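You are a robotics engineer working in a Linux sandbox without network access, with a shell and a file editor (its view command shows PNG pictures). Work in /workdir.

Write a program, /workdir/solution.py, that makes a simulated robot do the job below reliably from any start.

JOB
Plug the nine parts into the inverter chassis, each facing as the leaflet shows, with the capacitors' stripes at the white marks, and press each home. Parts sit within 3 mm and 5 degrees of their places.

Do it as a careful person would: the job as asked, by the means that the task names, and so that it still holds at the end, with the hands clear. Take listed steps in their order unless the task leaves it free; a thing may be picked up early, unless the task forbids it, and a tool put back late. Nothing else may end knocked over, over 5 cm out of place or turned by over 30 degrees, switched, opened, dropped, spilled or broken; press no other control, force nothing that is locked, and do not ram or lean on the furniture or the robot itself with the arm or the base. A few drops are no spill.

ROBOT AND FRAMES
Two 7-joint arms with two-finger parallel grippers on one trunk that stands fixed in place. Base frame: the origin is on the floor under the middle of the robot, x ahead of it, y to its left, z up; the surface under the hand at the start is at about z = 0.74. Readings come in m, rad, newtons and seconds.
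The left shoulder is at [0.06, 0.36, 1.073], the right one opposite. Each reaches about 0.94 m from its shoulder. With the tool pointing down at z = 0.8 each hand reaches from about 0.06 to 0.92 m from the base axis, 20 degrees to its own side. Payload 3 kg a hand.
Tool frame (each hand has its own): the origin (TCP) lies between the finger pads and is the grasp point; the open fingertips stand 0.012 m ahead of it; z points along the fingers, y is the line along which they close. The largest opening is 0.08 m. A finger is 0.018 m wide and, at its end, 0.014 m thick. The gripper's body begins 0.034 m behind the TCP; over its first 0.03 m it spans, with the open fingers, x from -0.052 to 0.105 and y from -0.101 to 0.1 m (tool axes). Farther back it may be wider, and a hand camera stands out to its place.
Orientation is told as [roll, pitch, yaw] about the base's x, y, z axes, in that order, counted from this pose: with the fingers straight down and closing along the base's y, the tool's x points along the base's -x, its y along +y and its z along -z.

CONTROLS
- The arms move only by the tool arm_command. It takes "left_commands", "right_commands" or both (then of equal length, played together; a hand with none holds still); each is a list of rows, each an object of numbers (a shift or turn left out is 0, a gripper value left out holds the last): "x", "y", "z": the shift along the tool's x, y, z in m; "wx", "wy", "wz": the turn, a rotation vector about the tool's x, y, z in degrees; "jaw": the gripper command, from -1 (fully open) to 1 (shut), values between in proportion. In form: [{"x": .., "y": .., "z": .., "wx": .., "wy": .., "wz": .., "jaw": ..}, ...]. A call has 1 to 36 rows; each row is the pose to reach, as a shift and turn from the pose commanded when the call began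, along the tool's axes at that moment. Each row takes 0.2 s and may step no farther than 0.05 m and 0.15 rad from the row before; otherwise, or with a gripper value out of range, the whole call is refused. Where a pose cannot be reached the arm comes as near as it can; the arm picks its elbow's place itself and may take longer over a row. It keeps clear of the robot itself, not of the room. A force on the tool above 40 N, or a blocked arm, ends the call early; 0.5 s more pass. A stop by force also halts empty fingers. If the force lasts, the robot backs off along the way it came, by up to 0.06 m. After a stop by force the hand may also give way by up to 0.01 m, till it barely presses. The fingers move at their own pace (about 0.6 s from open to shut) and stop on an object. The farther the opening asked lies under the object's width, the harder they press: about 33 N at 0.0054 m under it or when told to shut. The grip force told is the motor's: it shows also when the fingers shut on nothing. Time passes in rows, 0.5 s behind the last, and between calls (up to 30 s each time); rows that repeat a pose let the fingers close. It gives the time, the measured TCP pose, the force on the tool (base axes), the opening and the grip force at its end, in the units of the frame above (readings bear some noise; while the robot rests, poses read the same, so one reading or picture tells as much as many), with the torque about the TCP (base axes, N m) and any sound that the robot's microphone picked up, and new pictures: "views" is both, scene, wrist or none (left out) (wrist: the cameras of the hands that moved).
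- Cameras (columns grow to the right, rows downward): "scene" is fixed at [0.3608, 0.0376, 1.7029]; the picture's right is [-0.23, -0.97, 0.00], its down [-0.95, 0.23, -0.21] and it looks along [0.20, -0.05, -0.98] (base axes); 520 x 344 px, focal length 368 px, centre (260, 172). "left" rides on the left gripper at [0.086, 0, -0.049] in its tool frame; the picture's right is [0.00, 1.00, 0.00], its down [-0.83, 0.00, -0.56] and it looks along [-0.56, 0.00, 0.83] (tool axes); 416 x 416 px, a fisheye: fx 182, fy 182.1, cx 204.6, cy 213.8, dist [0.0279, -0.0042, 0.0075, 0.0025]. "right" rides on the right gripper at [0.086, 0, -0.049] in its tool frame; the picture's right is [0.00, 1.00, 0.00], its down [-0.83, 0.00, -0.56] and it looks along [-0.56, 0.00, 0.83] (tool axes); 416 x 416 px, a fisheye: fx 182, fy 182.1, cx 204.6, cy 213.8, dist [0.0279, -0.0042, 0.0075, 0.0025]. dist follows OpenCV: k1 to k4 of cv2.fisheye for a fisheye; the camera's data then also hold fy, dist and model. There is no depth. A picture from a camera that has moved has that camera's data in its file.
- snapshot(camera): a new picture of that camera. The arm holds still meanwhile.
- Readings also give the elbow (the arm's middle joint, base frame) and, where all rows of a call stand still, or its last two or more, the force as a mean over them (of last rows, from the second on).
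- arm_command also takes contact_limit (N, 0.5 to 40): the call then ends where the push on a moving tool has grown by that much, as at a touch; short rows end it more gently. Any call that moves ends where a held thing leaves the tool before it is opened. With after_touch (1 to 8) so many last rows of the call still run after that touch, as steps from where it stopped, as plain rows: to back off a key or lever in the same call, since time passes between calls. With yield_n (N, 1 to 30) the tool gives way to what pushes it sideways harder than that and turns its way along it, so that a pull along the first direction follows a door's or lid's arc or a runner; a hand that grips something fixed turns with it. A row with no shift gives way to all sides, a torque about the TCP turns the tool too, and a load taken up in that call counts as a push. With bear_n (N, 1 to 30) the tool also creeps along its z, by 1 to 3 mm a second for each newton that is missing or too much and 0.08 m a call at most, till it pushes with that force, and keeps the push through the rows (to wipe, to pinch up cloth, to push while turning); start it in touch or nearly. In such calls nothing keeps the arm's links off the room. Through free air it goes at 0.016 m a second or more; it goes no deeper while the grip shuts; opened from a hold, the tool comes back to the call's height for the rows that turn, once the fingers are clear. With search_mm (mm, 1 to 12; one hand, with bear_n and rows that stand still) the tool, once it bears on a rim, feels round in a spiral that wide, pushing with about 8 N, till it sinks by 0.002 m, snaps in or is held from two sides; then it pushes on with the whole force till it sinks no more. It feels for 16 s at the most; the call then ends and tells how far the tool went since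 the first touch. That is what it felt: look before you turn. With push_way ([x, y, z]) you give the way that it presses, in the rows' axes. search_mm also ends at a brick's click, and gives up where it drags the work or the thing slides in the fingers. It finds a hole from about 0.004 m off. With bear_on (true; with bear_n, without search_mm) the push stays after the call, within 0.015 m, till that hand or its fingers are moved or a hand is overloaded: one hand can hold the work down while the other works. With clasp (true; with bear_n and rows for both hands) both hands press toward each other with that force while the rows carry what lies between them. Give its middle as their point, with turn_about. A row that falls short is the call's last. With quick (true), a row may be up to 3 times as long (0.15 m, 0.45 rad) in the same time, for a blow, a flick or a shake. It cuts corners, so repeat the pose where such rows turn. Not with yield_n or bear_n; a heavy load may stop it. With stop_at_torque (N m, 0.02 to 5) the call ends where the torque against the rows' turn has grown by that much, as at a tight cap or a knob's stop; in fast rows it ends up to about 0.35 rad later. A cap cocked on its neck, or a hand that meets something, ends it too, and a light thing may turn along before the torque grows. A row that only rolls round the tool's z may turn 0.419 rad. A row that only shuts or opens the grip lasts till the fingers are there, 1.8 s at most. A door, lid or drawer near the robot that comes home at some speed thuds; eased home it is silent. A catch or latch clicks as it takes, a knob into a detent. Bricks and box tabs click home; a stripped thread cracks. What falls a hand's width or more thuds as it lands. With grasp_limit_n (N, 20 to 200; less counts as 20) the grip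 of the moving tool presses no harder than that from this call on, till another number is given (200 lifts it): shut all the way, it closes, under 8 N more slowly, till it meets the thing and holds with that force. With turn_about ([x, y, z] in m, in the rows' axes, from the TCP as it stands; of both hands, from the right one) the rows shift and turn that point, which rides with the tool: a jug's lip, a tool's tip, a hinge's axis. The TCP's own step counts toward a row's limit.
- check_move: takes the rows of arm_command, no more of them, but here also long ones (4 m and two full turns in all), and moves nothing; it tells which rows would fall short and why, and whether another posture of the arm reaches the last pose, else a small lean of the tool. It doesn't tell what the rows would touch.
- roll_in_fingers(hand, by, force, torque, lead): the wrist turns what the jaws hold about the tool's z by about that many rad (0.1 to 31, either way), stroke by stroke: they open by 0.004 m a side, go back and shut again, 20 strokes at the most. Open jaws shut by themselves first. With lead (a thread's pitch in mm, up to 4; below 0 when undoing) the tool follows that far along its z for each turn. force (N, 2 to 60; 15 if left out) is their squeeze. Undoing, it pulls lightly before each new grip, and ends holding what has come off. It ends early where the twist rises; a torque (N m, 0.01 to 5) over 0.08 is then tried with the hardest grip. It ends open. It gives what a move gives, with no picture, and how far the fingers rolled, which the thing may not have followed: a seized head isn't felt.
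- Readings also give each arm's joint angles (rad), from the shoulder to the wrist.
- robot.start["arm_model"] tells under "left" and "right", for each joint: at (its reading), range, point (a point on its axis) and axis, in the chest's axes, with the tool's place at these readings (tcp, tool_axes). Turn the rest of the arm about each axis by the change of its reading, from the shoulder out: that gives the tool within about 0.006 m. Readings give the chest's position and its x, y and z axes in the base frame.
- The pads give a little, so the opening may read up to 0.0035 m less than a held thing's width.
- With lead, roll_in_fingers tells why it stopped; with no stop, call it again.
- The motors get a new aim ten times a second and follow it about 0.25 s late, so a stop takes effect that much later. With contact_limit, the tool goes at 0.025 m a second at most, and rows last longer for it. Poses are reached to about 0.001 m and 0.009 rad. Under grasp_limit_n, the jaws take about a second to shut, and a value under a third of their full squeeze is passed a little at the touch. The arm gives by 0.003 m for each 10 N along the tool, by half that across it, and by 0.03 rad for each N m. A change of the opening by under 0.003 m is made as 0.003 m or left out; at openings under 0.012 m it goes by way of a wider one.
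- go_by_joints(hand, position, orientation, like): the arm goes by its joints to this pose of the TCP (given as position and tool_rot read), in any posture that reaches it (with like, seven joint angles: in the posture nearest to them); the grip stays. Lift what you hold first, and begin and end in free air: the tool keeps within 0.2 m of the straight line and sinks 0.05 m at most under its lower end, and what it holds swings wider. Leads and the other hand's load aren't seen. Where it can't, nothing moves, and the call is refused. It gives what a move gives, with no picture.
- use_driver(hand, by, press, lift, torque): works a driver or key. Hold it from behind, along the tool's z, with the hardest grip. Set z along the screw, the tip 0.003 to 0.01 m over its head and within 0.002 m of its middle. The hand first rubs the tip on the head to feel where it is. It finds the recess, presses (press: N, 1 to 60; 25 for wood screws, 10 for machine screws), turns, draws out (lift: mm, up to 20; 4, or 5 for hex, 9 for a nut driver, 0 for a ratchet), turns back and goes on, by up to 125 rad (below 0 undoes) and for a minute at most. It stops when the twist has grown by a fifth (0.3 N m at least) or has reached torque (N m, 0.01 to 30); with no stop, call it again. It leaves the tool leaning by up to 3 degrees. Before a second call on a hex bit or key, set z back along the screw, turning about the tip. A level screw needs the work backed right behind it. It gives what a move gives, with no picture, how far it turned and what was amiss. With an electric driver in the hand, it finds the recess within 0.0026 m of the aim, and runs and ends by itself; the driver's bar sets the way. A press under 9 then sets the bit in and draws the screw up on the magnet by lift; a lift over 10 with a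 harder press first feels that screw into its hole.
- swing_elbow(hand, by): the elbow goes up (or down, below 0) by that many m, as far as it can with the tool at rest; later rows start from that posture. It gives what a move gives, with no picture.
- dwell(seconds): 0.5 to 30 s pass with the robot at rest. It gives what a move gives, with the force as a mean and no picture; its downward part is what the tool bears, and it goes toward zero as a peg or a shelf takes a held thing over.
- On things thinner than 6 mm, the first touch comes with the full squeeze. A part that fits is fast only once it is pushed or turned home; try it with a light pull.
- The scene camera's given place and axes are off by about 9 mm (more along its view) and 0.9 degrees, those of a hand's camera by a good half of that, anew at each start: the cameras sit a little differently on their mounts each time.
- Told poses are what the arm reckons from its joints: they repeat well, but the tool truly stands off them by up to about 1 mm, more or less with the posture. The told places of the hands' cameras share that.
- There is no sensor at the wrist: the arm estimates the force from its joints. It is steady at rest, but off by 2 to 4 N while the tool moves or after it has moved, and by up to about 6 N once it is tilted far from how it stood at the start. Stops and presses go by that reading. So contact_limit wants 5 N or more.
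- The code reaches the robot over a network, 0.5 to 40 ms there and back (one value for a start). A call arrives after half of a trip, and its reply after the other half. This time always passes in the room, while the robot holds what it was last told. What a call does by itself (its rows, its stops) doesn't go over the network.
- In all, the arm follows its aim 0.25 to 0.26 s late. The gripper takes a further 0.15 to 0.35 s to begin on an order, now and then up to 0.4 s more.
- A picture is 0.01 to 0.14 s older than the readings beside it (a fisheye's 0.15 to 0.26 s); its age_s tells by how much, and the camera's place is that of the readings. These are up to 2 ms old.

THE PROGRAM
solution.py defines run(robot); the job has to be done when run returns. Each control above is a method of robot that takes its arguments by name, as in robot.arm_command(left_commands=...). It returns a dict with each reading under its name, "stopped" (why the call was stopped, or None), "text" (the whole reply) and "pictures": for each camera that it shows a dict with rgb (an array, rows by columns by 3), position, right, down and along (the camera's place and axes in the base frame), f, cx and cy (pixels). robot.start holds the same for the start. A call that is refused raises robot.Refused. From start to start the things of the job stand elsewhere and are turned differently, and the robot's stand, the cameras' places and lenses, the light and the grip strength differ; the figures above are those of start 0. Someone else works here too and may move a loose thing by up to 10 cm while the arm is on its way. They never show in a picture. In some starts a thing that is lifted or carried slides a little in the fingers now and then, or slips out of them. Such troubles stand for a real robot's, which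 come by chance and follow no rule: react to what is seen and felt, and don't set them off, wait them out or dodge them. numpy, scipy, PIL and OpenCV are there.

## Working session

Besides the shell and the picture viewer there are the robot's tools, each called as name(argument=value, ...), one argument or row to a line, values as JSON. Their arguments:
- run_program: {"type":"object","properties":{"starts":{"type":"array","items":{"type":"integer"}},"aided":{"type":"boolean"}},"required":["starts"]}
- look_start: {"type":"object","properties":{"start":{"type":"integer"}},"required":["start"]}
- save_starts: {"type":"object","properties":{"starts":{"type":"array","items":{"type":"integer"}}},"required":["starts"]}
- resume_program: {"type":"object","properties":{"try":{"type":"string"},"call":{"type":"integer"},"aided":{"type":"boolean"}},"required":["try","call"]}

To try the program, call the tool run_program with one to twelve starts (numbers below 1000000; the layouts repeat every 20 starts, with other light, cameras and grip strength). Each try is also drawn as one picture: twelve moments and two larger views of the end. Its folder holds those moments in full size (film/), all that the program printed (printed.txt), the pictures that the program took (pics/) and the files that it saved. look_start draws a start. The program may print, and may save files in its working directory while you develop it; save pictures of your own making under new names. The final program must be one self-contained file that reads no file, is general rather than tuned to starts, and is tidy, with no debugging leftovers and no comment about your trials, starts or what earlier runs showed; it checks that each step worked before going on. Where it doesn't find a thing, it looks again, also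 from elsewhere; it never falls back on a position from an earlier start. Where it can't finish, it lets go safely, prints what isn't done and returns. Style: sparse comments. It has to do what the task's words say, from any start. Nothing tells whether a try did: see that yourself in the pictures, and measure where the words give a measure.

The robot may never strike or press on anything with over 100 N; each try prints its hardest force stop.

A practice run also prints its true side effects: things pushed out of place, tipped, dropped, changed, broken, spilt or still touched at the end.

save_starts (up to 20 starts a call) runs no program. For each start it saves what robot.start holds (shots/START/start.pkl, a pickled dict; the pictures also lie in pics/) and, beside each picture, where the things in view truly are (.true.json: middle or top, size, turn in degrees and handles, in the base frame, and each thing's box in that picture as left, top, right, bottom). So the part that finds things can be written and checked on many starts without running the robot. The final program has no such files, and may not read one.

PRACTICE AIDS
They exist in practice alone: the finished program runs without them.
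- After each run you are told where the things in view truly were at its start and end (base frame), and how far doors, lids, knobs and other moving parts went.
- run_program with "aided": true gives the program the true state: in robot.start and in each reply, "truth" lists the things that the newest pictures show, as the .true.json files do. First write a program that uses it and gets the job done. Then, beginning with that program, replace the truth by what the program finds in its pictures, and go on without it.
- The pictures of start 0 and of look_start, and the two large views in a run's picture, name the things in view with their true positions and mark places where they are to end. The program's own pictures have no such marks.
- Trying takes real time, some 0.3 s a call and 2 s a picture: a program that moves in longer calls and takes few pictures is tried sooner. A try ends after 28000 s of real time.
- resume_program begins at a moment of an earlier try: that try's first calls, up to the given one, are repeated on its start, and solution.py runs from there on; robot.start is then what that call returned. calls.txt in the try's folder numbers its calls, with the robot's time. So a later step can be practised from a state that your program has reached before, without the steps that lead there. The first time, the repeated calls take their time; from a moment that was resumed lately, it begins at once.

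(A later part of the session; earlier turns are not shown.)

run_program(
  starts=[68,66,80,82,84,85,87,89,91,93,95,97],
)

```text
start 68: the program ran to its end; ended at 470 s after 180 calls; force stops 0; side effects: none; picture: runs/022_start68/film.png
truly, at the start (base frame, m): inverter chassis middle [0.516, -0.011, 0.768], turned 124.0 degrees; link capacitor middle [0.64, 0.268, 0.772], turned -90.0 degrees; link capacitor middle [0.64, 0.192, 0.772], turned -90.0 degrees; green terminal block middle [0.544, 0.302, 0.756], turned -169.0 degrees; cartridge fuse middle [0.544, 0.2, 0.76], turned -90.0 degrees; yellow relay middle [0.65, -0.21, 0.767], turned -90.0 degrees; orange terminal block middle [0.65, -0.29, 0.761], turned -90.0 degrees; driver card middle [0.589, -0.21, 0.77], turned -90.0 degrees; driver card middle [0.589, -0.29, 0.77], turned -90.0 degrees; control module middle [0.554, -0.203, 0.757], turned -88.0 degrees; capacitor tray middle [0.59, 0.23, 0.749], turned -90.0 degrees; module tray middle [0.59, -0.25, 0.747], turned -90.0 degrees; green banana plug middle [0.772, 0.246, 0.751], turned -90.0 degrees; green banana plug middle [0.772, 0.286, 0.751], turned -90.0 degrees; black banana plug middle [0.772, 0.322, 0.751], turned -90.0 degrees; black banana plug middle [0.772, 0.362, 0.751], turned -90.0 degrees
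truly, at the end (base frame, m): inverter chassis middle [0.515, -0.012, 0.768], turned 123.0 degrees; link capacitor middle [0.49, -0.057, 0.806], turned 123.0 degrees; link capacitor middle [0.522, -0.106, 0.806], turned 125.0 degrees; green terminal block middle [0.607, -0.057, 0.796], turned 124.0 degrees; cartridge fuse middle [0.56, -0.069, 0.792], turned 123.0 degrees; yellow relay middle [0.457, -0.01, 0.802], turned 123.0 degrees; orange terminal block middle [0.426, 0.035, 0.795], turned 123.0 degrees; driver card middle [0.513, -0.004, 0.805], turned 123.0 degrees; driver card middle [0.476, 0.052, 0.805], turned 124.0 degrees; control module middle [0.561, 0.009, 0.793], turned 124.0 degrees; grey t-shirt middle [0.709, 0.61, 0.769], its own corners (two of the hem, then the upper outer ends) [[0.613, 0.736, 0.745], [0.607, 0.532, 0.742], [0.684, 0.693, 0.759], [0.788, 0.661, 0.769]], the middle of its top edge [0.805, 0.686, 0.742], 21% lying open; module tray middle [0.59, -0.25, 0.747], turned -90.0 degrees; capacitor tray middle [0.59, 0.23, 0.749], turned -90.0 degrees
All nine parts are home.

start 66: the program ran to its end; ended at 435 s after 190 calls; force stops 0; side effects: none; picture: runs/022_start66/film.png
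truly, at the start (base frame, m): inverter chassis middle [0.638, 0.047, 0.768], turned -92.0 degrees; link capacitor middle [0.69, 0.318, 0.772], turned -90.0 degrees; link capacitor middle [0.69, 0.242, 0.772], turned -90.0 degrees; green terminal block middle [0.506, 0.235, 0.748], turned 80.0 degrees; cartridge fuse middle [0.594, 0.25, 0.76], turned -90.0 degrees; yellow relay middle [0.675, -0.145, 0.767], turned -85.0 degrees; orange terminal block middle [0.682, -0.225, 0.761], turned -85.0 degrees; driver card middle [0.615, -0.151, 0.77], turned -85.0 degrees; driver card middle [0.622, -0.23, 0.77], turned -85.0 degrees; control module middle [0.546, -0.243, 0.756], turned -74.0 degrees; module tray middle [0.619, -0.19, 0.747], turned -85.0 degrees; yellow banana plug middle [0.822, -0.256, 0.751], turned -90.0 degrees; blue banana plug middle [0.822, -0.292, 0.751], turned -90.0 degrees; capacitor tray middle [0.64, 0.28, 0.749], turned -90.0 degrees; yellow banana plug middle [0.822, -0.216, 0.751], turned -90.0 degrees; blue banana plug middle [0.822, -0.332, 0.751], turned -90.0 degrees
truly, at the end (base frame, m): inverter chassis middle [0.638, 0.047, 0.768], turned -92.0 degrees; link capacitor middle [0.685, 0.069, 0.806], turned -94.0 degrees; link capacitor middle [0.687, 0.127, 0.806], turned -94.0 degrees; green terminal block middle [0.589, 0.137, 0.795], turned -92.0 degrees; cartridge fuse middle [0.635, 0.119, 0.792], turned -92.0 degrees; yellow relay middle [0.685, 0.011, 0.802], turned -92.0 degrees; orange terminal block middle [0.682, -0.043, 0.795], turned -92.0 degrees; driver card middle [0.635, 0.039, 0.805], turned -92.0 degrees; driver card middle [0.632, -0.027, 0.805], turned -92.0 degrees; control module middle [0.588, 0.057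, 0.793], turned -92.0 degrees; capacitor tray middle [0.64, 0.28, 0.749], turned -90.0 degrees
All nine parts are home.

start 80: the program ran to its end; ended at 416 s after 173 calls; force stops 0; side effects: none; picture: runs/022_start80/film.png
truly, at the start (base frame, m): inverter chassis middle [0.563, 0.045, 0.768], turned -107.0 degrees; link capacitor middle [0.64, 0.318, 0.772], turned -90.0 degrees; link capacitor middle [0.64, 0.242, 0.772], turned -90.0 degrees; green terminal block middle [0.503, 0.331, 0.759], turned -179.0 degrees; cartridge fuse middle [0.544, 0.25, 0.76], turned -90.0 degrees; yellow relay middle [0.654, -0.167, 0.767], turned -94.0 degrees; orange terminal block middle [0.648, -0.247, 0.761], turned -94.0 degrees; driver card middle [0.593, -0.162, 0.77], turned -94.0 degrees; driver card middle [0.587, -0.242, 0.77], turned -94.0 degrees; control module middle [0.536, -0.245, 0.757], turned 132.0 degrees; capacitor tray middle [0.59, 0.28, 0.749], turned -90.0 degrees; module tray middle [0.591, -0.202, 0.747], turned -94.0 degrees; yellow banana plug middle [0.772, -0.256, 0.751], turned -90.0 degrees; blue banana plug middle [0.772, -0.292, 0.751], turned -90.0 degrees; yellow banana plug middle [0.772, -0.216, 0.751], turned -90.0 degrees; blue banana plug middle [0.772, -0.332, 0.751], turned -90.0 degrees
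truly, at the end (base frame, m): inverter chassis middle [0.563, 0.045, 0.768], turned -107.0 degrees; link capacitor middle [0.614, 0.054, 0.806], turned -108.0 degrees; link capacitor middle [0.631, 0.109, 0.806], turned -109.0 degrees; green terminal block middle [0.539, 0.145, 0.795], turned -107.0 degrees; cartridge fuse middle [0.578, 0.115, 0.792], turned -107.0 degrees; yellow relay middle [0.598, -0.002, 0.802], turned -107.0 degrees; orange terminal block middle [0.582, -0.053, 0.795], turned -107.0 degrees; driver card middle [0.558, 0.038, 0.805], turned -107.0 degrees; driver card middle [0.538, -0.025, 0.805], turned -108.0 degrees; control module middle [0.517, 0.067, 0.793], turned -107.0 degrees; capacitor tray middle [0.59, 0.28, 0.749], turned -90.0 degrees; grey t-shirt middle [0.709, 0.66, 0.769], its own corners (two of the hem, then the upper outer ends) [[0.613, 0.786, 0.745], [0.607, 0.582, 0.742], [0.684, 0.743, 0.759], [0.788, 0.711, 0.769]], the middle of its top edge [0.805, 0.736, 0.742], 21% lying open
All nine parts are home.

start 82: the program ran to its end; ended at 447 s after 190 calls; force stops 0; side effects: none; picture: runs/022_start82/film.png
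truly, at the start (base frame, m): inverter chassis middle [0.65, -0.007, 0.768], turned -98.0 degrees; link capacitor middle [0.69, 0.268, 0.772], turned -90.0 degrees; link capacitor middle [0.69, 0.192, 0.772], turned -90.0 degrees; green terminal block middle [0.63, 0.356, 0.748], turned 19.0 degrees; cartridge fuse middle [0.594, 0.2, 0.76], turned -90.0 degrees; yellow relay middle [0.7, -0.21, 0.767], turned -90.0 degrees; orange terminal block middle [0.7, -0.29, 0.761], turned -90.0 degrees; driver card middle [0.639, -0.21, 0.77], turned -90.0 degrees; driver card middle [0.639, -0.29, 0.77], turned -90.0 degrees; control module middle [0.554, -0.297, 0.757], turned 95.0 degrees; capacitor tray middle [0.64, 0.23, 0.749], turned -90.0 degrees; module tray middle [0.64, -0.25, 0.747], turned -90.0 degrees; green banana plug middle [0.822, 0.246, 0.751], turned -90.0 degrees; green banana plug middle [0.822, 0.286, 0.751], turned -90.0 degrees; black banana plug middle [0.822, 0.322, 0.751], turned -90.0 degrees; black banana plug middle [0.822, 0.362, 0.751], turned -90.0 degrees
truly, at the end (base frame, m): inverter chassis middle [0.65, -0.007, 0.768], turned -98.0 degrees; link capacitor middle [0.699, 0.01, 0.806], turned -99.0 degrees; link capacitor middle [0.707, 0.067, 0.806], turned -99.0 degrees; green terminal block middle [0.611, 0.087, 0.795], turned -98.0 degrees; cartridge fuse middle [0.654, 0.065, 0.792], turned -98.0 degrees; yellow relay middle [0.692, -0.048, 0.802], turned -98.0 degrees; orange terminal block middle [0.684, -0.101, 0.795], turned -99.0 degrees; driver card middle [0.646, -0.015, 0.805], turned -98.0 degrees; driver card middle [0.636, -0.08, 0.805], turned -99.0 degrees; control module middle [0.601, 0.008, 0.793], turned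 -98.0 degrees; module tray middle [0.64, -0.25, 0.747], turned -90.0 degrees
All nine parts are home.

start 84: the program ran to its end; ended at 393 s after 166 calls; force stops 0; side effects: none; picture: runs/022_start84/film.png
truly, at the start (base frame, m): inverter chassis middle [0.53, 0.144, 0.768], turned 13.0 degrees; link capacitor middle [0.637, 0.43, 0.772], turned -82.0 degrees; link capacitor middle [0.648, 0.355, 0.772], turned -82.0 degrees; green terminal block middle [0.582, 0.433, 0.759], turned 173.0 degrees; cartridge fuse middle [0.551, 0.35, 0.76], turned -82.0 degrees; yellow relay middle [0.642, -0.063, 0.767], turned -91.0 degrees; orange terminal block middle [0.64, -0.143, 0.761], turned -91.0 degrees; driver card middle [0.582, -0.062, 0.77], turned -91.0 degrees; driver card middle [0.58, -0.142, 0.77], turned -91.0 degrees; control module middle [0.521, -0.1, 0.759], turned -91.0 degrees; capacitor tray middle [0.593, 0.386, 0.749], turned -82.0 degrees; blue banana plug middle [0.772, -0.192, 0.751], turned -90.0 degrees; blue banana plug middle [0.772, -0.232, 0.751], turned -90.0 degrees; yellow banana plug middle [0.772, -0.156, 0.751], turned -90.0 degrees; module tray middle [0.581, -0.102, 0.747], turned -91.0 degrees; white banana plug middle [0.772, -0.268, 0.751], turned -90.0 degrees
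truly, at the end (base frame, m): inverter chassis middle [0.53, 0.144, 0.768], turned 13.0 degrees; link capacitor middle [0.496, 0.183, 0.806], turned 14.0 degrees; link capacitor middle [0.439, 0.17, 0.806], turned 13.0 degrees; green terminal block middle [0.456, 0.073, 0.795], turned 12.0 degrees; cartridge fuse middle [0.461, 0.122, 0.792], turned 13.0 degrees; yellow relay middle [0.552, 0.198, 0.802], turned 13.0 degrees; orange terminal block middle [0.605, 0.211, 0.795], turned 13.0 degrees; driver card middle [0.538, 0.143, 0.805], turned 13.0 degrees; driver card middle [0.603, 0.159, 0.805], turned 13.0 degrees; control module middle [0.533, 0.094, 0.793], turned 14.0 degrees; capacitor tray middle [0.592, 0.385, 0.749], turned -82.0 degrees
All nine parts are home.

start 85: the program ran to its end; ended at 385 s after 174 calls; force stops 0; side effects: none; picture: runs/022_start85/film.png
truly, at the start (base frame, m): inverter chassis middle [0.599, -0.072, 0.768], turned -90.0 degrees; link capacitor middle [0.64, 0.218, 0.772], turned -90.0 degrees; link capacitor middle [0.64, 0.142, 0.772], turned -90.0 degrees; green terminal block middle [0.58, 0.249, 0.759], turned 125.0 degrees; cartridge fuse middle [0.544, 0.15, 0.76], turned -90.0 degrees; yellow relay middle [0.659, -0.265, 0.767], turned -89.0 degrees; orange terminal block middle [0.66, -0.345, 0.761], turned -89.0 degrees; driver card middle [0.599, -0.266, 0.77], turned -89.0 degrees; driver card middle [0.6, -0.346, 0.77], turned -89.0 degrees; control module middle [0.517, -0.249, 0.757], turned -80.0 degrees; capacitor tray middle [0.59, 0.18, 0.749], turned -90.0 degrees; green banana plug middle [0.772, 0.196, 0.751], turned -90.0 degrees; module tray middle [0.6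, -0.306, 0.747], turned -89.0 degrees; green banana plug middle [0.772, 0.236, 0.751], turned -90.0 degrees; black banana plug middle [0.772, 0.272, 0.751], turned -90.0 degrees; black banana plug middle [0.772, 0.312, 0.751], turned -90.0 degrees
truly, at the end (base frame, m): inverter chassis middle [0.599, -0.072, 0.768], turned -90.0 degrees; link capacitor middle [0.645, -0.048, 0.806], turned -91.0 degrees; link capacitor middle [0.645, 0.01, 0.806], turned -92.0 degrees; green terminal block middle [0.547, 0.016, 0.795], turned -89.0 degrees; cartridge fuse middle [0.593, 0.0, 0.792], turned -90.0 degrees; yellow relay middle [0.647, -0.106, 0.802], turned -91.0 degrees; orange terminal block middle [0.647, -0.16, 0.795], turned -90.0 degrees; driver card middle [0.596, -0.08, 0.805], turned -90.0 degrees; driver card middle [0.596, -0.146, 0.805], turned -91.0 degrees; control module middle [0.549, -0.064, 0.793], turned -90.0 degrees; module tray middle [0.598, -0.306, 0.747], turned -89.0 degrees; grey t-shirt middle [0.709, 0.56, 0.769], its own corners (two of the hem, then the upper outer ends) [[0.613, 0.686, 0.745], [0.607, 0.482, 0.742], [0.683, 0.644, 0.759], [0.788, 0.611, 0.769]], the middle of its top edge [0.805, 0.636, 0.742], 21% lying open
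All nine parts are home.

start 87: the program ran to its end; ended at 435 s after 176 calls; force stops 0; side effects: none; picture: runs/022_start87/film.png
truly, at the start (base frame, m): inverter chassis middle [0.565, 0.142, 0.768], turned 66.0 degrees; link capacitor middle [0.64, 0.418, 0.772], turned -90.0 degrees; link capacitor middle [0.64, 0.342, 0.772], turned -90.0 degrees; green terminal block middle [0.583, 0.384, 0.759], turned -11.0 degrees; cartridge fuse middle [0.544, 0.35, 0.76], turned -90.0 degrees; yellow relay middle [0.653, -0.063, 0.767], turned -92.0 degrees; orange terminal block middle [0.65, -0.143, 0.761], turned -92.0 degrees; driver card middle [0.592, -0.062, 0.77], turned -92.0 degrees; driver card middle [0.59, -0.142, 0.77], turned -92.0 degrees; control module middle [0.512, -0.139, 0.757], turned 117.0 degrees; yellow banana plug middle [0.772, -0.116, 0.751], turned -90.0 degrees; yellow banana plug middle [0.772, -0.156, 0.751], turned -90.0 degrees; module tray middle [0.592, -0.102, 0.747], turned -92.0 degrees; blue banana plug middle [0.772, -0.192, 0.751], turned -90.0 degrees; blue banana plug middle [0.772, -0.232, 0.751], turned -90.0 degrees; white banana plug middle [0.772, -0.268, 0.751], turned -90.0 degrees
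truly, at the end (base frame, m): inverter chassis middle [0.563, 0.142, 0.768], turned 66.0 degrees; link capacitor middle [0.511, 0.139, 0.806], turned 66.0 degrees; link capacitor middle [0.488, 0.086, 0.806], turned 67.0 degrees; green terminal block middle [0.575, 0.041, 0.795], turned 66.0 degrees; cartridge fuse middle [0.539, 0.074, 0.792], turned 66.0 degrees; yellow relay middle [0.534, 0.192, 0.802], turned 66.0 degrees; orange terminal block middle [0.555, 0.242, 0.795], turned 66.0 degrees; driver card middle [0.569, 0.148, 0.805], turned 66.0 degrees; driver card middle [0.596, 0.208, 0.805], turned 66.0 degrees; control module middle [0.605, 0.114, 0.793], turned 66.0 degrees; capacitor tray middle [0.589, 0.38, 0.749], turned -90.0 degrees
All nine parts are home.

start 89: the program ran to its end; ended at 433 s after 179 calls; force stops 0; side effects: none; picture: runs/022_start89/film.png
truly, at the start (base frame, m): inverter chassis middle [0.584, 0.09, 0.768], turned -162.0 degrees; link capacitor middle [0.74, 0.368, 0.772], turned -90.0 degrees; link capacitor middle [0.74, 0.292, 0.772], turned -90.0 degrees; green terminal block middle [0.693, 0.433, 0.754], turned 24.0 degrees; cartridge fuse middle [0.644, 0.3, 0.76], turned -90.0 degrees; yellow relay middle [0.748, -0.105, 0.767], turned -84.0 degrees; orange terminal block middle [0.756, -0.185, 0.761], turned -84.0 degrees; driver card middle [0.688, -0.112, 0.77], turned -84.0 degrees; driver card middle [0.696, -0.191, 0.77], turned -84.0 degrees; control module middle [0.588, -0.217, 0.752], turned 109.0 degrees; capacitor tray middle [0.69, 0.33, 0.749], turned -90.0 degrees; module tray middle [0.692, -0.152, 0.747], turned -84.0 degrees; yellow banana plug middle [0.872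, -0.166, 0.751], turned -90.0 degrees; yellow banana plug middle [0.872, -0.206, 0.751], turned -90.0 degrees; blue banana plug middle [0.872, -0.242, 0.751], turned -90.0 degrees; blue banana plug middle [0.872, -0.282, 0.751], turned -90.0 degrees
truly, at the end (base frame, m): inverter chassis middle [0.584, 0.09, 0.768], turned -162.0 degrees; link capacitor middle [0.621, 0.054, 0.806], turned -162.0 degrees; link capacitor middle [0.676, 0.072, 0.806], turned -162.0 degrees; green terminal block middle [0.651, 0.166, 0.795], turned -163.0 degrees; cartridge fuse middle [0.65, 0.118, 0.792], turned -162.0 degrees; yellow relay middle [0.566, 0.034, 0.802], turned -162.0 degrees; orange terminal block middle [0.515, 0.017, 0.795], turned -162.0 degrees; driver card middle [0.575, 0.09, 0.805], turned -161.0 degrees; driver card middle [0.513, 0.069, 0.805], turned -162.0 degrees; control module middle [0.576, 0.14, 0.793], turned -162.0 degrees; capacitor tray middle [0.69, 0.33, 0.749], turned -90.0 degrees
All nine parts are home.

start 91: the program ran to its end; ended at 434 s after 177 calls; force stops 0; side effects: none; picture: runs/022_start91/film.png
truly, at the start (base frame, m): inverter chassis middle [0.647, 0.109, 0.768], turned 169.0 degrees; link capacitor middle [0.74, 0.418, 0.772], turned -90.0 degrees; link capacitor middle [0.74, 0.342, 0.772], turned -90.0 degrees; green terminal block middle [0.711, 0.507, 0.754], turned -78.0 degrees; cartridge fuse middle [0.644, 0.35, 0.76], turned -90.0 degrees; yellow relay middle [0.75, -0.06, 0.767], turned -90.0 degrees; orange terminal block middle [0.75, -0.14, 0.761], turned -90.0 degrees; driver card middle [0.689, -0.06, 0.77], turned -90.0 degrees; driver card middle [0.689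, -0.14, 0.77], turned -90.0 degrees; control module middle [0.606, -0.165, 0.758], turned -75.0 degrees; capacitor tray middle [0.69, 0.38, 0.749], turned -90.0 degrees; module tray middle [0.69, -0.1, 0.747], turned -90.0 degrees; blue banana plug middle [0.872, -0.192, 0.751], turned -90.0 degrees; blue banana plug middle [0.872, -0.232, 0.751], turned -90.0 degrees; yellow banana plug middle [0.872, -0.156, 0.751], turned -90.0 degrees; white banana plug middle [0.872, -0.268, 0.751], turned -90.0 degrees
truly, at the end (base frame, m): inverter chassis middle [0.647, 0.109, 0.768], turned 170.0 degrees; link capacitor middle [0.662, 0.059, 0.806], turned 169.0 degrees; link capacitor middle [0.719, 0.048, 0.806], turned 171.0 degrees; green terminal block middle [0.743, 0.144, 0.795], turned 169.0 degrees; cartridge fuse middle [0.719, 0.101, 0.792], turned 170.0 degrees; yellow relay middle [0.605, 0.068, 0.802], turned 169.0 degrees; orange terminal block middle [0.552, 0.077, 0.795], turned 169.0 degrees; driver card middle [0.64, 0.113, 0.805], turned 169.0 degrees; driver card middle [0.574, 0.125, 0.805], turned 169.0 degrees; control module middle [0.664, 0.156, 0.793], turned 170.0 degrees; capacitor tray middle [0.69, 0.38, 0.749], turned -90.0 degrees
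All nine parts are home.

start 93: the program ran to its end; ended at 431 s after 175 calls; force stops 0; side effects: none; picture: runs/022_start93/film.png
truly, at the start (base frame, m): inverter chassis middle [0.599, 0.025, 0.768], turned 24.0 degrees; link capacitor middle [0.64, 0.318, 0.772], turned -90.0 degrees; link capacitor middle [0.64, 0.242, 0.772], turned -90.0 degrees; green terminal block middle [0.593, 0.407, 0.754], turned 128.0 degrees; cartridge fuse middle [0.544, 0.25, 0.76], turned -90.0 degrees; yellow relay middle [0.65, -0.16, 0.767], turned -90.0 degrees; orange terminal block middle [0.65, -0.24, 0.761], turned -90.0 degrees; driver card middle [0.589, -0.16, 0.77], turned -90.0 degrees; driver card middle [0.589, -0.24, 0.77], turned -90.0 degrees; control module middle [0.54, -0.14, 0.757], turned -112.0 degrees; module tray middle [0.59, -0.2, 0.747], turned -90.0 degrees; capacitor tray middle [0.59, 0.28, 0.749], turned -90.0 degrees; yellow banana plug middle [0.772, -0.216, 0.751], turned -90.0 degrees; yellow banana plug middle [0.772, -0.256, 0.751], turned -90.0 degrees; blue banana plug middle [0.772, -0.292, 0.751], turned -90.0 degrees; blue banana plug middle [0.772, -0.332, 0.751], turned -90.0 degrees
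truly, at the end (base frame, m): inverter chassis middle [0.599, 0.025, 0.768], turned 24.0 degrees; link capacitor middle [0.558, 0.057, 0.806], turned 24.0 degrees; link capacitor middle [0.505, 0.034, 0.806], turned 24.0 degrees; green terminal block middle [0.539, -0.058, 0.795], turned 24.0 degrees; cartridge fuse middle [0.535, -0.01, 0.792], turned 24.0 degrees; yellow relay middle [0.611, 0.082, 0.802], turned 24.0 degrees; orange terminal block middle [0.66, 0.104, 0.795], turned 23.0 degrees; driver card middle [0.607, 0.025, 0.805], turned 23.0 degrees; driver card middle [0.668, 0.052, 0.805], turned 24.0 degrees; control module middle [0.611, -0.024, 0.793], turned 24.0 degrees; capacitor tray middle [0.59, 0.28, 0.749], turned -90.0 degrees; grey t-shirt middle [0.709, 0.66, 0.769], its own corners (two of the hem, then the upper outer ends) [[0.613, 0.786, 0.745], [0.607, 0.582, 0.742], [0.683, 0.744, 0.759], [0.788, 0.711, 0.769]], the middle of its top edge [0.805, 0.736, 0.742], 21% lying open
All nine parts are home.

start 95: the program ran to its end; ended at 736 s after 311 calls; force stops 0; side effects: none; picture: runs/022_start95/film.png
truly, at the start (base frame, m): inverter chassis middle [0.589, 0.057, 0.768], turned -89.0 degrees; link capacitor middle [0.64, 0.318, 0.772], turned -90.0 degrees; link capacitor middle [0.64, 0.242, 0.772], turned -90.0 degrees; green terminal block middle [0.607, 0.402, 0.754], turned -13.0 degrees; cartridge fuse middle [0.544, 0.25, 0.76], turned -90.0 degrees; yellow relay middle [0.656, -0.168, 0.767], turned -95.0 degrees; orange terminal block middle [0.65, -0.248, 0.761], turned -95.0 degrees; driver card middle [0.596, -0.163, 0.77], turned -95.0 degrees; driver card middle [0.59,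 -0.243, 0.77], turned -95.0 degrees; control module middle [0.522, -0.246, 0.756], turned -67.0 degrees; module tray middle [0.593, -0.203, 0.747], turned -95.0 degrees; yellow banana plug middle [0.772, -0.216, 0.751], turned -90.0 degrees; yellow banana plug middle [0.772, -0.256, 0.751], turned -90.0 degrees; blue banana plug middle [0.772, -0.292, 0.751], turned -90.0 degrees; blue banana plug middle [0.772, -0.332, 0.751], turned -90.0 degrees; white banana plug middle [0.772, -0.368, 0.751], turned -90.0 degrees
truly, at the end (base frame, m): inverter chassis middle [0.588, 0.057, 0.768], turned -89.0 degrees; link capacitor middle [0.633, 0.081, 0.806], turned -90.0 degrees; link capacitor middle [0.632, 0.139, 0.806], turned -90.0 degrees; green terminal block middle [0.534, 0.144, 0.795], turned -89.0 degrees; cartridge fuse middle [0.58, 0.128, 0.792], turned -89.0 degrees; yellow relay middle [0.636, 0.024, 0.802], turned -89.0 degrees; orange terminal block middle [0.637, -0.031, 0.795], turned -88.0 degrees; driver card middle [0.585, 0.049, 0.805], turned -89.0 degrees; driver card middle [0.587, -0.018, 0.805], turned -89.0 degrees; control module middle [0.538, 0.064, 0.793], turned -89.0 degrees; capacitor tray middle [0.59, 0.28, 0.749], turned -90.0 degrees; grey t-shirt middle [0.709, 0.66, 0.769], its own corners (two of the hem, then the upper outer ends) [[0.613, 0.786, 0.745], [0.607, 0.582, 0.742], [0.684, 0.743, 0.759], [0.788, 0.711, 0.769]], the middle of its top edge [0.805, 0.736, 0.742], 21% lying open
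relay: the right arm stopped in row 4 (right hand): the held thing left the tool; the commanded pose is now the measured one
relay: the right arm stopped in row 5 (right hand): the held thing left the tool; the commanded pose is now the measured one
relay: the left arm stopped in row 14 (left hand): the held thing left the tool; the commanded pose is now the measured one
relay: the left arm stopped in row 4 (left hand): the held thing left the tool; the commanded pose is now the measured one
relay: the left arm stopped in row 3 (left hand): the held thing left the tool; the commanded pose is now the measured one
All nine parts are home.

start 97: the program ran to its end; ended at 575 s after 228 calls; force stops 0; side effects: none; picture: runs/022_start97/film.png
truly, at the start (base frame, m): inverter chassis middle [0.607, 0.086, 0.768], turned 176.0 degrees; link capacitor middle [0.64, 0.318, 0.772], turned -90.0 degrees; link capacitor middle [0.64, 0.242, 0.772], turned -90.0 degrees; green terminal block middle [0.592, 0.214, 0.759], turned -40.0 degrees; cartridge fuse middle [0.544, 0.25, 0.76], turned -90.0 degrees; yellow relay middle [0.642, -0.164, 0.767], turned -98.0 degrees; orange terminal block middle [0.631, -0.243, 0.761], turned -98.0 degrees; driver card middle [0.582, -0.156, 0.77], turned -98.0 degrees; driver card middle [0.571, -0.235, 0.77], turned -98.0 degrees; control module middle [0.532, -0.232, 0.756], turned -119.0 degrees; capacitor tray middle [0.59, 0.28, 0.749], turned -90.0 degrees; green banana plug middle [0.772, 0.336, 0.751], turned -90.0 degrees; black banana plug middle [0.772, 0.372, 0.751], turned -90.0 degrees; green banana plug middle [0.772, 0.296, 0.751], turned -90.0 degrees; black banana plug middle [0.772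, 0.412, 0.751], turned -90.0 degrees; module tray middle [0.577, -0.195, 0.747], turned -98.0 degrees
truly, at the end (base frame, m): inverter chassis middle [0.607, 0.086, 0.768], turned 176.0 degrees; link capacitor middle [0.628, 0.038, 0.806], turned 176.0 degrees; link capacitor middle [0.686, 0.033, 0.806], turned 176.0 degrees; green terminal block middle [0.699, 0.131, 0.795], turned 175.0 degrees; cartridge fuse middle [0.68, 0.086, 0.792], turned 176.0 degrees; yellow relay middle [0.57, 0.04, 0.802], turned 176.0 degrees; orange terminal block middle [0.516, 0.044, 0.795], turned 176.0 degrees; driver card middle [0.6, 0.089, 0.805], turned 175.0 degrees; driver card middle [0.534, 0.094, 0.805], turned 176.0 degrees; control module middle [0.619, 0.135, 0.793], turned 176.0 degrees; capacitor tray middle [0.59, 0.28, 0.749], turned -90.0 degrees; grey t-shirt middle [0.709, 0.66, 0.769], its own corners (two of the hem, then the upper outer ends) [[0.613, 0.786, 0.745], [0.607, 0.582, 0.742], [0.684, 0.743, 0.759], [0.788, 0.711, 0.769]], the middle of its top edge [0.805, 0.736, 0.742], 21% lying open
second capacitor: the left arm stopped in row 4 (left hand): the held thing left the tool; the commanded pose is now the measured one
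All nine parts are home.
```

```bash
cd /workdir && cp -r src src_v4 && python3 brief.py 022_start95 022_start97 && grep -n "relay\|grip\|TROUBLE" runs/022_start95/notes.txt | sed -n 1,200p | cut -c1-220 | tail -70
```

```text
== 022_start95 v95 end None
v20 found green terminal block [0.607, 0.4013, 0.7553] -13.09 0.17
v23 found control module [0.5224, -0.2458, 0.7564] -66.74 42.55
v34 held control module 0.88 [1.6 0.1 0.5 | 0.07 -4.41 -0.26] 0.88 [1.6 0.1 0.5 | 0.07 -4.41 -0.26] [0.88, 0.8, 0.78, 0.69, 0.74, 0.38]
v42 TROUBLE relay the right arm stopped in row 4 (right hand): the held thing left the tool; the commanded pose is now the measured one
v42 EVENT dropped relay [0.6551, -0.1686, 0.8474]
v48 EVENT flipped relay
v48 found relay [0.6269, -0.1472, 0.7604] -14.18 90.25
v48 plan relay right 22.12 [-0.0, 0.0177, 0.0375] 57.25 35.00 28.50 38.50 None [0.366, -0.046, 0.74] [0.0, 0.0, 1.0] 
v52 TROUBLE relay the right arm stopped in row 5 (right hand): the held thing left the tool; the commanded pose is now the measured one
v52 EVENT dropped relay [0.3658, -0.0464, 0.8671]
v58 EVENT flipped relay
v58 found relay [0.462, 0.0162, 0.7555] -59.98 89.80
v58 plan relay left 25.27 [-0.003, 0.0, 0.017] 0.46 0.00 21.60 31.60 None [0.3836, 0.0282, 0.7542] [-1.0, 0.0, 0.0] 
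v59 TROUBLE relay the left arm stopped in row 14 (left hand): the held thing left the tool; the commanded pose is now the measured one
v59 EVENT dropped relay [0.4161, 0.0142, 0.7885]
v65 found relay [0.3929, 0.0436, 0.7519] 36.12 89.46
v65 plan relay right 20.09 [-0.0, 0.0066, 0.0325] 29.46 60.00 28.50 38.50 None [0.366, 0.042, 0.74] [0.0, 0.0, 1.0] 
v69 TROUBLE relay the left arm stopped in row 4 (left hand): the held thing left the tool; the commanded pose is now the measured one
v69 EVENT dropped relay [0.3665, 0.0423, 0.8637]
v75 found relay [0.2994, 0.0232, 0.7553] -58.26 90.08
v75 plan relay left 25.12 [-0.003, 0.0, 0.031] 0.71 0.00 21.60 31.60 None [0.3836, 0.0402, 0.7542] [-1.0, 0.0, 0.0] 
v77 held relay 0.37 [-0.1 0.3 12.3 | 0.12 -35.72 -0.13] 0.34 [-0.0 1.5 -0.3 | 0.07 -0.20 -0.26] [0.34, 0.19, 0.32, 0.32, 0.37, 0.27]
v77 TROUBLE relay the left arm stopped in row 3 (left hand): the held thing left the tool; the commanded pose is now the measured one
v77 EVENT dropped relay [0.3638, 0.0289, 0.7761]
v83 EVENT flipped relay
v83 found relay [0.3613, 0.0258, 0.7552] -47.35 90.12
v83 plan relay left 10.29 [-0.0077, 0.0, 0.0375] 55.12 35.01 21.60 31.60 chassis [0.6362, 0.0245, 0.7811] [0.0, 0.0, 1.0] 
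== 022_start97 v68 end None
v20 found green terminal block [0.5918, 0.2129, 0.7601] -40.50 0.11
v23 found control module [0.5323, -0.232, 0.7564] -119.70 43.68
v32 plan control module right 11.39 [0.0, -0.0057, 0.0225] 8.84 35.00 56.00 66.00 None [0.362, -0.038, 0.74] [0.0, 0.0, 1.0] 
v34 held control module 0.84 [1.4 0.1 0.7 | -0.12 -4.08 0.32] 0.84 [1.4 0.1 0.7 | -0.12 -4.08 0.32] [0.84, 0.77, 0.78, 0.74, 0.76, 0.33]
v51 TROUBLE second capacitor the left arm stopped in row 4 (left hand): the held thing left the tool; the commanded pose is now the measured one
v51 EVENT dropped second capacitor [0.6393, 0.3172, 0.8733]
v57 found second capacitor [0.6408, 0.3504, 0.767] -59.21 77.07
v63 track second capacitor 0.86 0.90 [0.1 -0.2 -0.0 | -0.22 1.24 3.45] 
v64 press 30 542.20 None [-4.1, 0.2, 9.8] None
142:  73.3 v58 ink relay 1 0.07 98.17
143:  73.3 v58 EVENT flipped relay
144:  73.3 v58 found relay [0.462, 0.0162, 0.7555] -59.98 89.80
145:  75.4 v58 plan relay left 25.27 [-0.003, 0.0, 0.017] 0.46 0.00 21.60 31.60 None [0.3836, 0.0282, 0.7542] [-1.0, 0.0, 0.0] 
147:  75.6 v59 track relay 0.76 0.99 [0.1 0.3 -0.2 | 0.23 0.43 0.07] 
148:  75.6 v59 grip 21.60 [0.8 -0.4 -0.1 | 0.34 -0.00 0.06] [-0.7, 3.8, -0.4]
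149:  75.7 v59 TROUBLE relay the left arm stopped in row 14 (left hand): the held thing left the tool; the commanded pose is now the measured one
150:  75.7 v59 EVENT dropped relay [0.4161, 0.0142, 0.7885]
152:  77.0 v62 seeds relay [[0.4161, 0.0142, 0.7885], [0.398, 0.034, 0.748], [0.746, -0.234, 0.768], [0.858, 0.026, 0.7967], [0.906, 0.002, 0.768]]
153:  77.9 v62 match relay [(6203, 37, 89), (6203, 37, 90), (3275, 126, 165), (6207, -144, 90), (6207, -143, 90), (4647, -48, 14), (4540, 41, 89), (4354, -61, 75), (7525, -144, 90), (7525, 36, 90), (6209, 37, 90)]
154:  78.8 v62 match relay [(7545, 36, 90), (7516, 37, 90), (7524, -144, 90), (7518, -143, 90), (6209, -143, 89), (6229, 37, 89), (3391, -53, 171), (3541, 127, 169), (6212, 37, 90), (6212, -143, 90), (7523, -144, 90)]
155:  79.6 v62 match relay [(358, 98, 137), (362, -152, 106), (274, 3, 86), (348, -84, 140), (325, 33, 81), (263, -172, 85), (288, -73, 36), (315, -2, 39), (377, -144, 72), (377, 36, 72), (354, 32, 107)]
156:  80.2 v62 match relay [(-20, 3, 165), (-42, 178, 173), (-30, -173, 72), (0, -77, 89), (0, 94, 69), (0, 13, 125), (0, -114, 94), (0, -25, 74), (0, 13, 55), (0, -167, 55), (0, -166, 125)]
157:  80.9 v62 match relay [(9, -167, 148), (-1, 0, 89), (3, 116, 86), (0, 178, 17), (0, -12, 107), (0, 178, 93), (0, 28, 87), (0, -12, 101), (-29, -166, 34), (-29, 14, 34), (8, 13, 150)]
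158:  82.0 v65 match relay [(23852, -144, 89), (23876, 36, 89), (23861, -144, 90), (20760, 37, 91), (20752, -143, 91), (23904, 36, 89), (20782, -143, 91), (20791, 37, 91), (20831, 37, 91), (20831, -143, 91), (23892, -144
159:  82.0 v65 track relay 0.79 1.00 [-0.0 -0.0 0.0 | -0.03 -0.00 0.01] 
160:  82.0 v65 ink relay 1 -0.02 441.61
161:  82.0 v65 ink relay 1 -0.03 385.68
162:  82.0 v65 ink relay 1 -0.00 412.57
163:  82.0 v65 found relay [0.3929, 0.0436, 0.7519] 36.12 89.46
164:  84.4 v65 plan relay right 20.09 [-0.0, 0.0066, 0.0325] 29.46 60.00 28.50 38.50 None [0.366, 0.042, 0.74] [0.0, 0.0, 1.0] 
166:  84.5 v66 track relay 0.94 0.99 [0.5 -0.1 0.1 | 0.41 -0.31 -0.12] 
167:  84.6 v66 grip 28.40 [-0.0 0.5 -0.2 | 0.07 0.36 0.03] [0.1, -1.5, 1.0]
168:  84.7 v67 held relay 0.94 [0.4 0.1 0.6 | 0.04 -0.76 0.02] 0.94 [0.4 0.1 0.6 | 0.04 -0.76 0.02] [0.94, 0.86, 0.86, 0.84, 0.71, 0.37]
169:  84.9 v68 track relay 0.91 0.97 [-0.4 -0.2 0.0 | -0.07 -0.03 -0.60] 
170:  88.9 v68 plan relay left 1.15 [-0.0, 0.0, 0.034] 0.15 0.02 21.60 31.60 chassis [0.6362, 0.0245, 0.7811] [0.0, 0.0, 1.0] 
172:  89.0 v69 track relay 0.72 0.99 [-0.6 1.4 -0.1 | 1.74 2.27 -0.34] 
173:  89.1 v69 grip 21.60 [-0.7 -0.5 0.1 | 0.17 -0.14 -0.09] [-1.5, 0.3, -1.2]
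174:  89.1 v69 TROUBLE relay the left arm stopped in row 4 (left hand): the held thing left the tool; the commanded pose is now the measured one
175:  89.1 v69 EVENT dropped relay [0.3665, 0.0423, 0.8637]
176:  89.5 v72 seeds relay [[0.3665, 0.0423, 0.8637], [0.294, 0.022, 0.748], [0.742, -0.226, 0.768], [0.89, 0.022, 0.7857], [0.862, 0.022, 0.7964]]
177:  90.3 v72 match relay [(-2563, 160, 74), (-2251, -166, 166), (-2509, -172, 8), (-2584, -120, 9), (-2405, -97, 169), (-2714, 133, 5), (-2567, -108, 174), (-2548, -76, 164), (-2285, -163, 17), (-2285, 17, 17), (-2291,
178:  91.2 v72 match relay [(7414, -117, 90), (7392, 48, 89), (4398, 24, 162), (6424, -39, 88), (4444, -156, 161), (6316, 163, 87), (6358, -58, 90), (4186, 26, 168), (6394, -30, 87), (6394, 150, 87), (7387, 39, 89)]
179:  91.9 v72 match relay [(307, -75, 138), (317, 106, 143), (275, -63, 92), (291, 115, 98), (241, -29, 83), (280, -75, 41), (260, -129, 106), (286, 96, 51), (330, 103, 42), (330, -77, 42), (313, -71, 144)]
180:  92.6 v72 match relay [(22, -151, 138), (6, -179, 161), (6, 0, 159), (11, 8, 162), (8, 75, 20), (6, 33, 29), (-1, 153, 160), (2, -40, 161), (0, -150, 34), (0, 30, 34), (21, 30, 138)]
181:  93.2 v72 match relay [(10, -175, 161), (-4, -3, 150), (-17, -179, 176), (0, -166, 3), (0, 1, 19), (-4, 20, 87), (0, -178, 81), (-1, -17, 75), (-14, -174, 21), (-14, 6, 21), (13, 4, 161)]
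182:  94.3 v75 match relay [(25591, -57, 90), (25568, 123, 90), (25585, -58, 90), (25553, 123, 90), (19922, -25, 90), (19894, 153, 90), (19884, 153, 90), (19856, -25, 90), (16456, -67, 90), (16456, 113, 90), (25574, 121,
183:  94.4 v75 track relay 0.79 1.00 [0.0 -0.0 -0.0 | -0.01 -0.01 -0.02] 
184:  94.4 v75 ink relay -1 -0.03 2.45
185:  94.4 v75 ink relay -1 0.18 225.32
186:  94.4 v75 ink relay 1 -0.01 250.79
187:  94.4 v75 found relay [0.2994, 0.0232, 0.7553] -58.26 90.08
188:  96.8 v75 plan relay left 25.12 [-0.003, 0.0, 0.031] 0.71 0.00 21.60 31.60 None [0.3836, 0.0402, 0.7542] [-1.0, 0.0, 0.0] 
190:  96.9 v76 track relay 0.76 0.99 [-0.0 0.2 0.2 | 0.25 -0.22 -0.42] 
191:  97.0 v76 grip 21.60 [-0.4 -0.2 0.2 | 0.11 0.31 0.04] [-1.1, 1.3, -3.5]
192:  97.1 v77 held relay 0.37 [-0.1 0.3 12.3 | 0.12 -35.72 -0.13] 0.34 [-0.0 1.5 -0.3 | 0.07 -0.20 -0.26] [0.34, 0.19, 0.32, 0.32, 0.37, 0.27]
193:  97.2 v77 TROUBLE relay the left arm stopped in row 3 (left hand): the held thing left the tool; the commanded pose is now the measured one
194:  97.2 v77 EVENT dropped relay [0.3638, 0.0289, 0.7761]
195:  97.5 v80 seeds relay [[0.3638, 0.0289, 0.7761], [0.358, 0.022, 0.748], [0.742, -0.23, 0.768], [0.882, 0.026, 0.7944], [0.238, 0.774, 0.8231]]
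196:  98.4 v80 match relay [(8704, 62, 90), (8689, -120, 91), (8709, 64, 90), (8689, -110, 90), (7150, -149, 88), (6868, 25, 86), (7138, -136, 89), (6796, 31, 83), (6817, 27, 84), (6817, -153, 84), (8691, -112, 90)]
197:  99.3 v80 match relay [(8715, -115, 90), (8714, -114, 90), (8743, 75, 90), (8711, 60, 90), (6846, -152, 86), (7166, -147, 88), (7136, 43, 89), (6776, 31, 83), (6814, 27, 84), (6814, -153, 84), (8717, -111, 90)]
198: 100.0 v80 match relay [(248, -156, 90), (231, 22, 90), (282, -154, 100), (294, 96, 143), (291, -81, 39), (248, -115, 105), (285, 10, 33), (297, -136, 66), (253, -125, 118), (253, 55, 118), (271, 55, 65)]
199: 100.6 v80 match relay [(-18, -176, 174), (-8, -175, 155), (5, 9, 166), (3, 93, 13), (-56, -76, 19), (-21, 0, 150), (0, 93, 84), (0, -94, 90), (-31, 8, 18), (-31, -172, 18), (-7, -174, 168)]
200: 101.2 v80 match relay [(12, -69, 171), (18, -68, 165), (25, 90, 166), (22, -87, 173), (24, 89, 163), (19, 109, 169), (11, 100, 132), (22, 120, 162), (0, 88, 9), (0, -92, 9), (22, -90, 162)]
201: 102.1 v83 match relay [(24838, -46, 90), (24820, -49, 90), (24851, 135, 90), (24828, 133, 90), (18982, -166, 88), (19241, 141, 90), (19233, -19, 90), (19323, -15, 90), (15648, 154, 89), (15648, -26, 89), (24827, -47
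202: 102.2 v83 track relay 0.80 1.00 [-0.0 0.0 0.0 | 0.03 0.02 0.02] 
203: 102.2 v83 ink relay 1 -0.01 4.95
204: 102.2 v83 ink relay 1 0.18 230.37
205: 102.2 v83 ink relay -1 0.01 257.11
206: 102.2 v83 EVENT flipped relay
207: 102.2 v83 found relay [0.3613, 0.0258, 0.7552] -47.35 90.12
208: 104.6 v83 plan relay left 10.29 [-0.0077, 0.0, 0.0375] 55.12 35.01 21.60 31.60 chassis [0.6362, 0.0245, 0.7811] [0.0, 0.0, 1.0] 
210: 104.7 v84 track relay 0.92 0.99 [-0.0 0.2 0.8 | 0.35 0.41 0.02] 
211: 104.7 v84 grip 21.20 [0.2 -0.0 0.6 | -0.24 -0.12 -0.39] [-4.9, -2.4, 1.4]
213: 105.4 v85 held relay 0.88 [0.8 0.7 -0.1 | 0.25 -0.94 -0.04] 0.88 [0.8 0.7 -0.1 | 0.25 -0.94 -0.04] [0.88, 0.79, 0.54, 0.51, 0.43, -0.05]
215: 105.4 v85 plug relay True [0.1 0.1 0.3 | -0.45 -0.60 0.30]
217: 106.0 v86 track relay 0.90 0.99 [-0.4 -0.1 0.4 | -0.44 1.11 0.05] 
222: 110.6 v87 grip 34.20 [0.0 -0.3 -0.0 | -0.28 -0.04 -0.32] [-1.9, 1.3, -1.5]
233: 116.7 v90 grip 34.20 [0.4 -0.0 -0.2 | -0.09 0.20 -0.20] [-0.8, 1.6, -3.6]
247: 122.5 v95 track relay 0.91 0.99 [0.5 0.2 -0.4 | 0.41 -1.13 0.22] 
```

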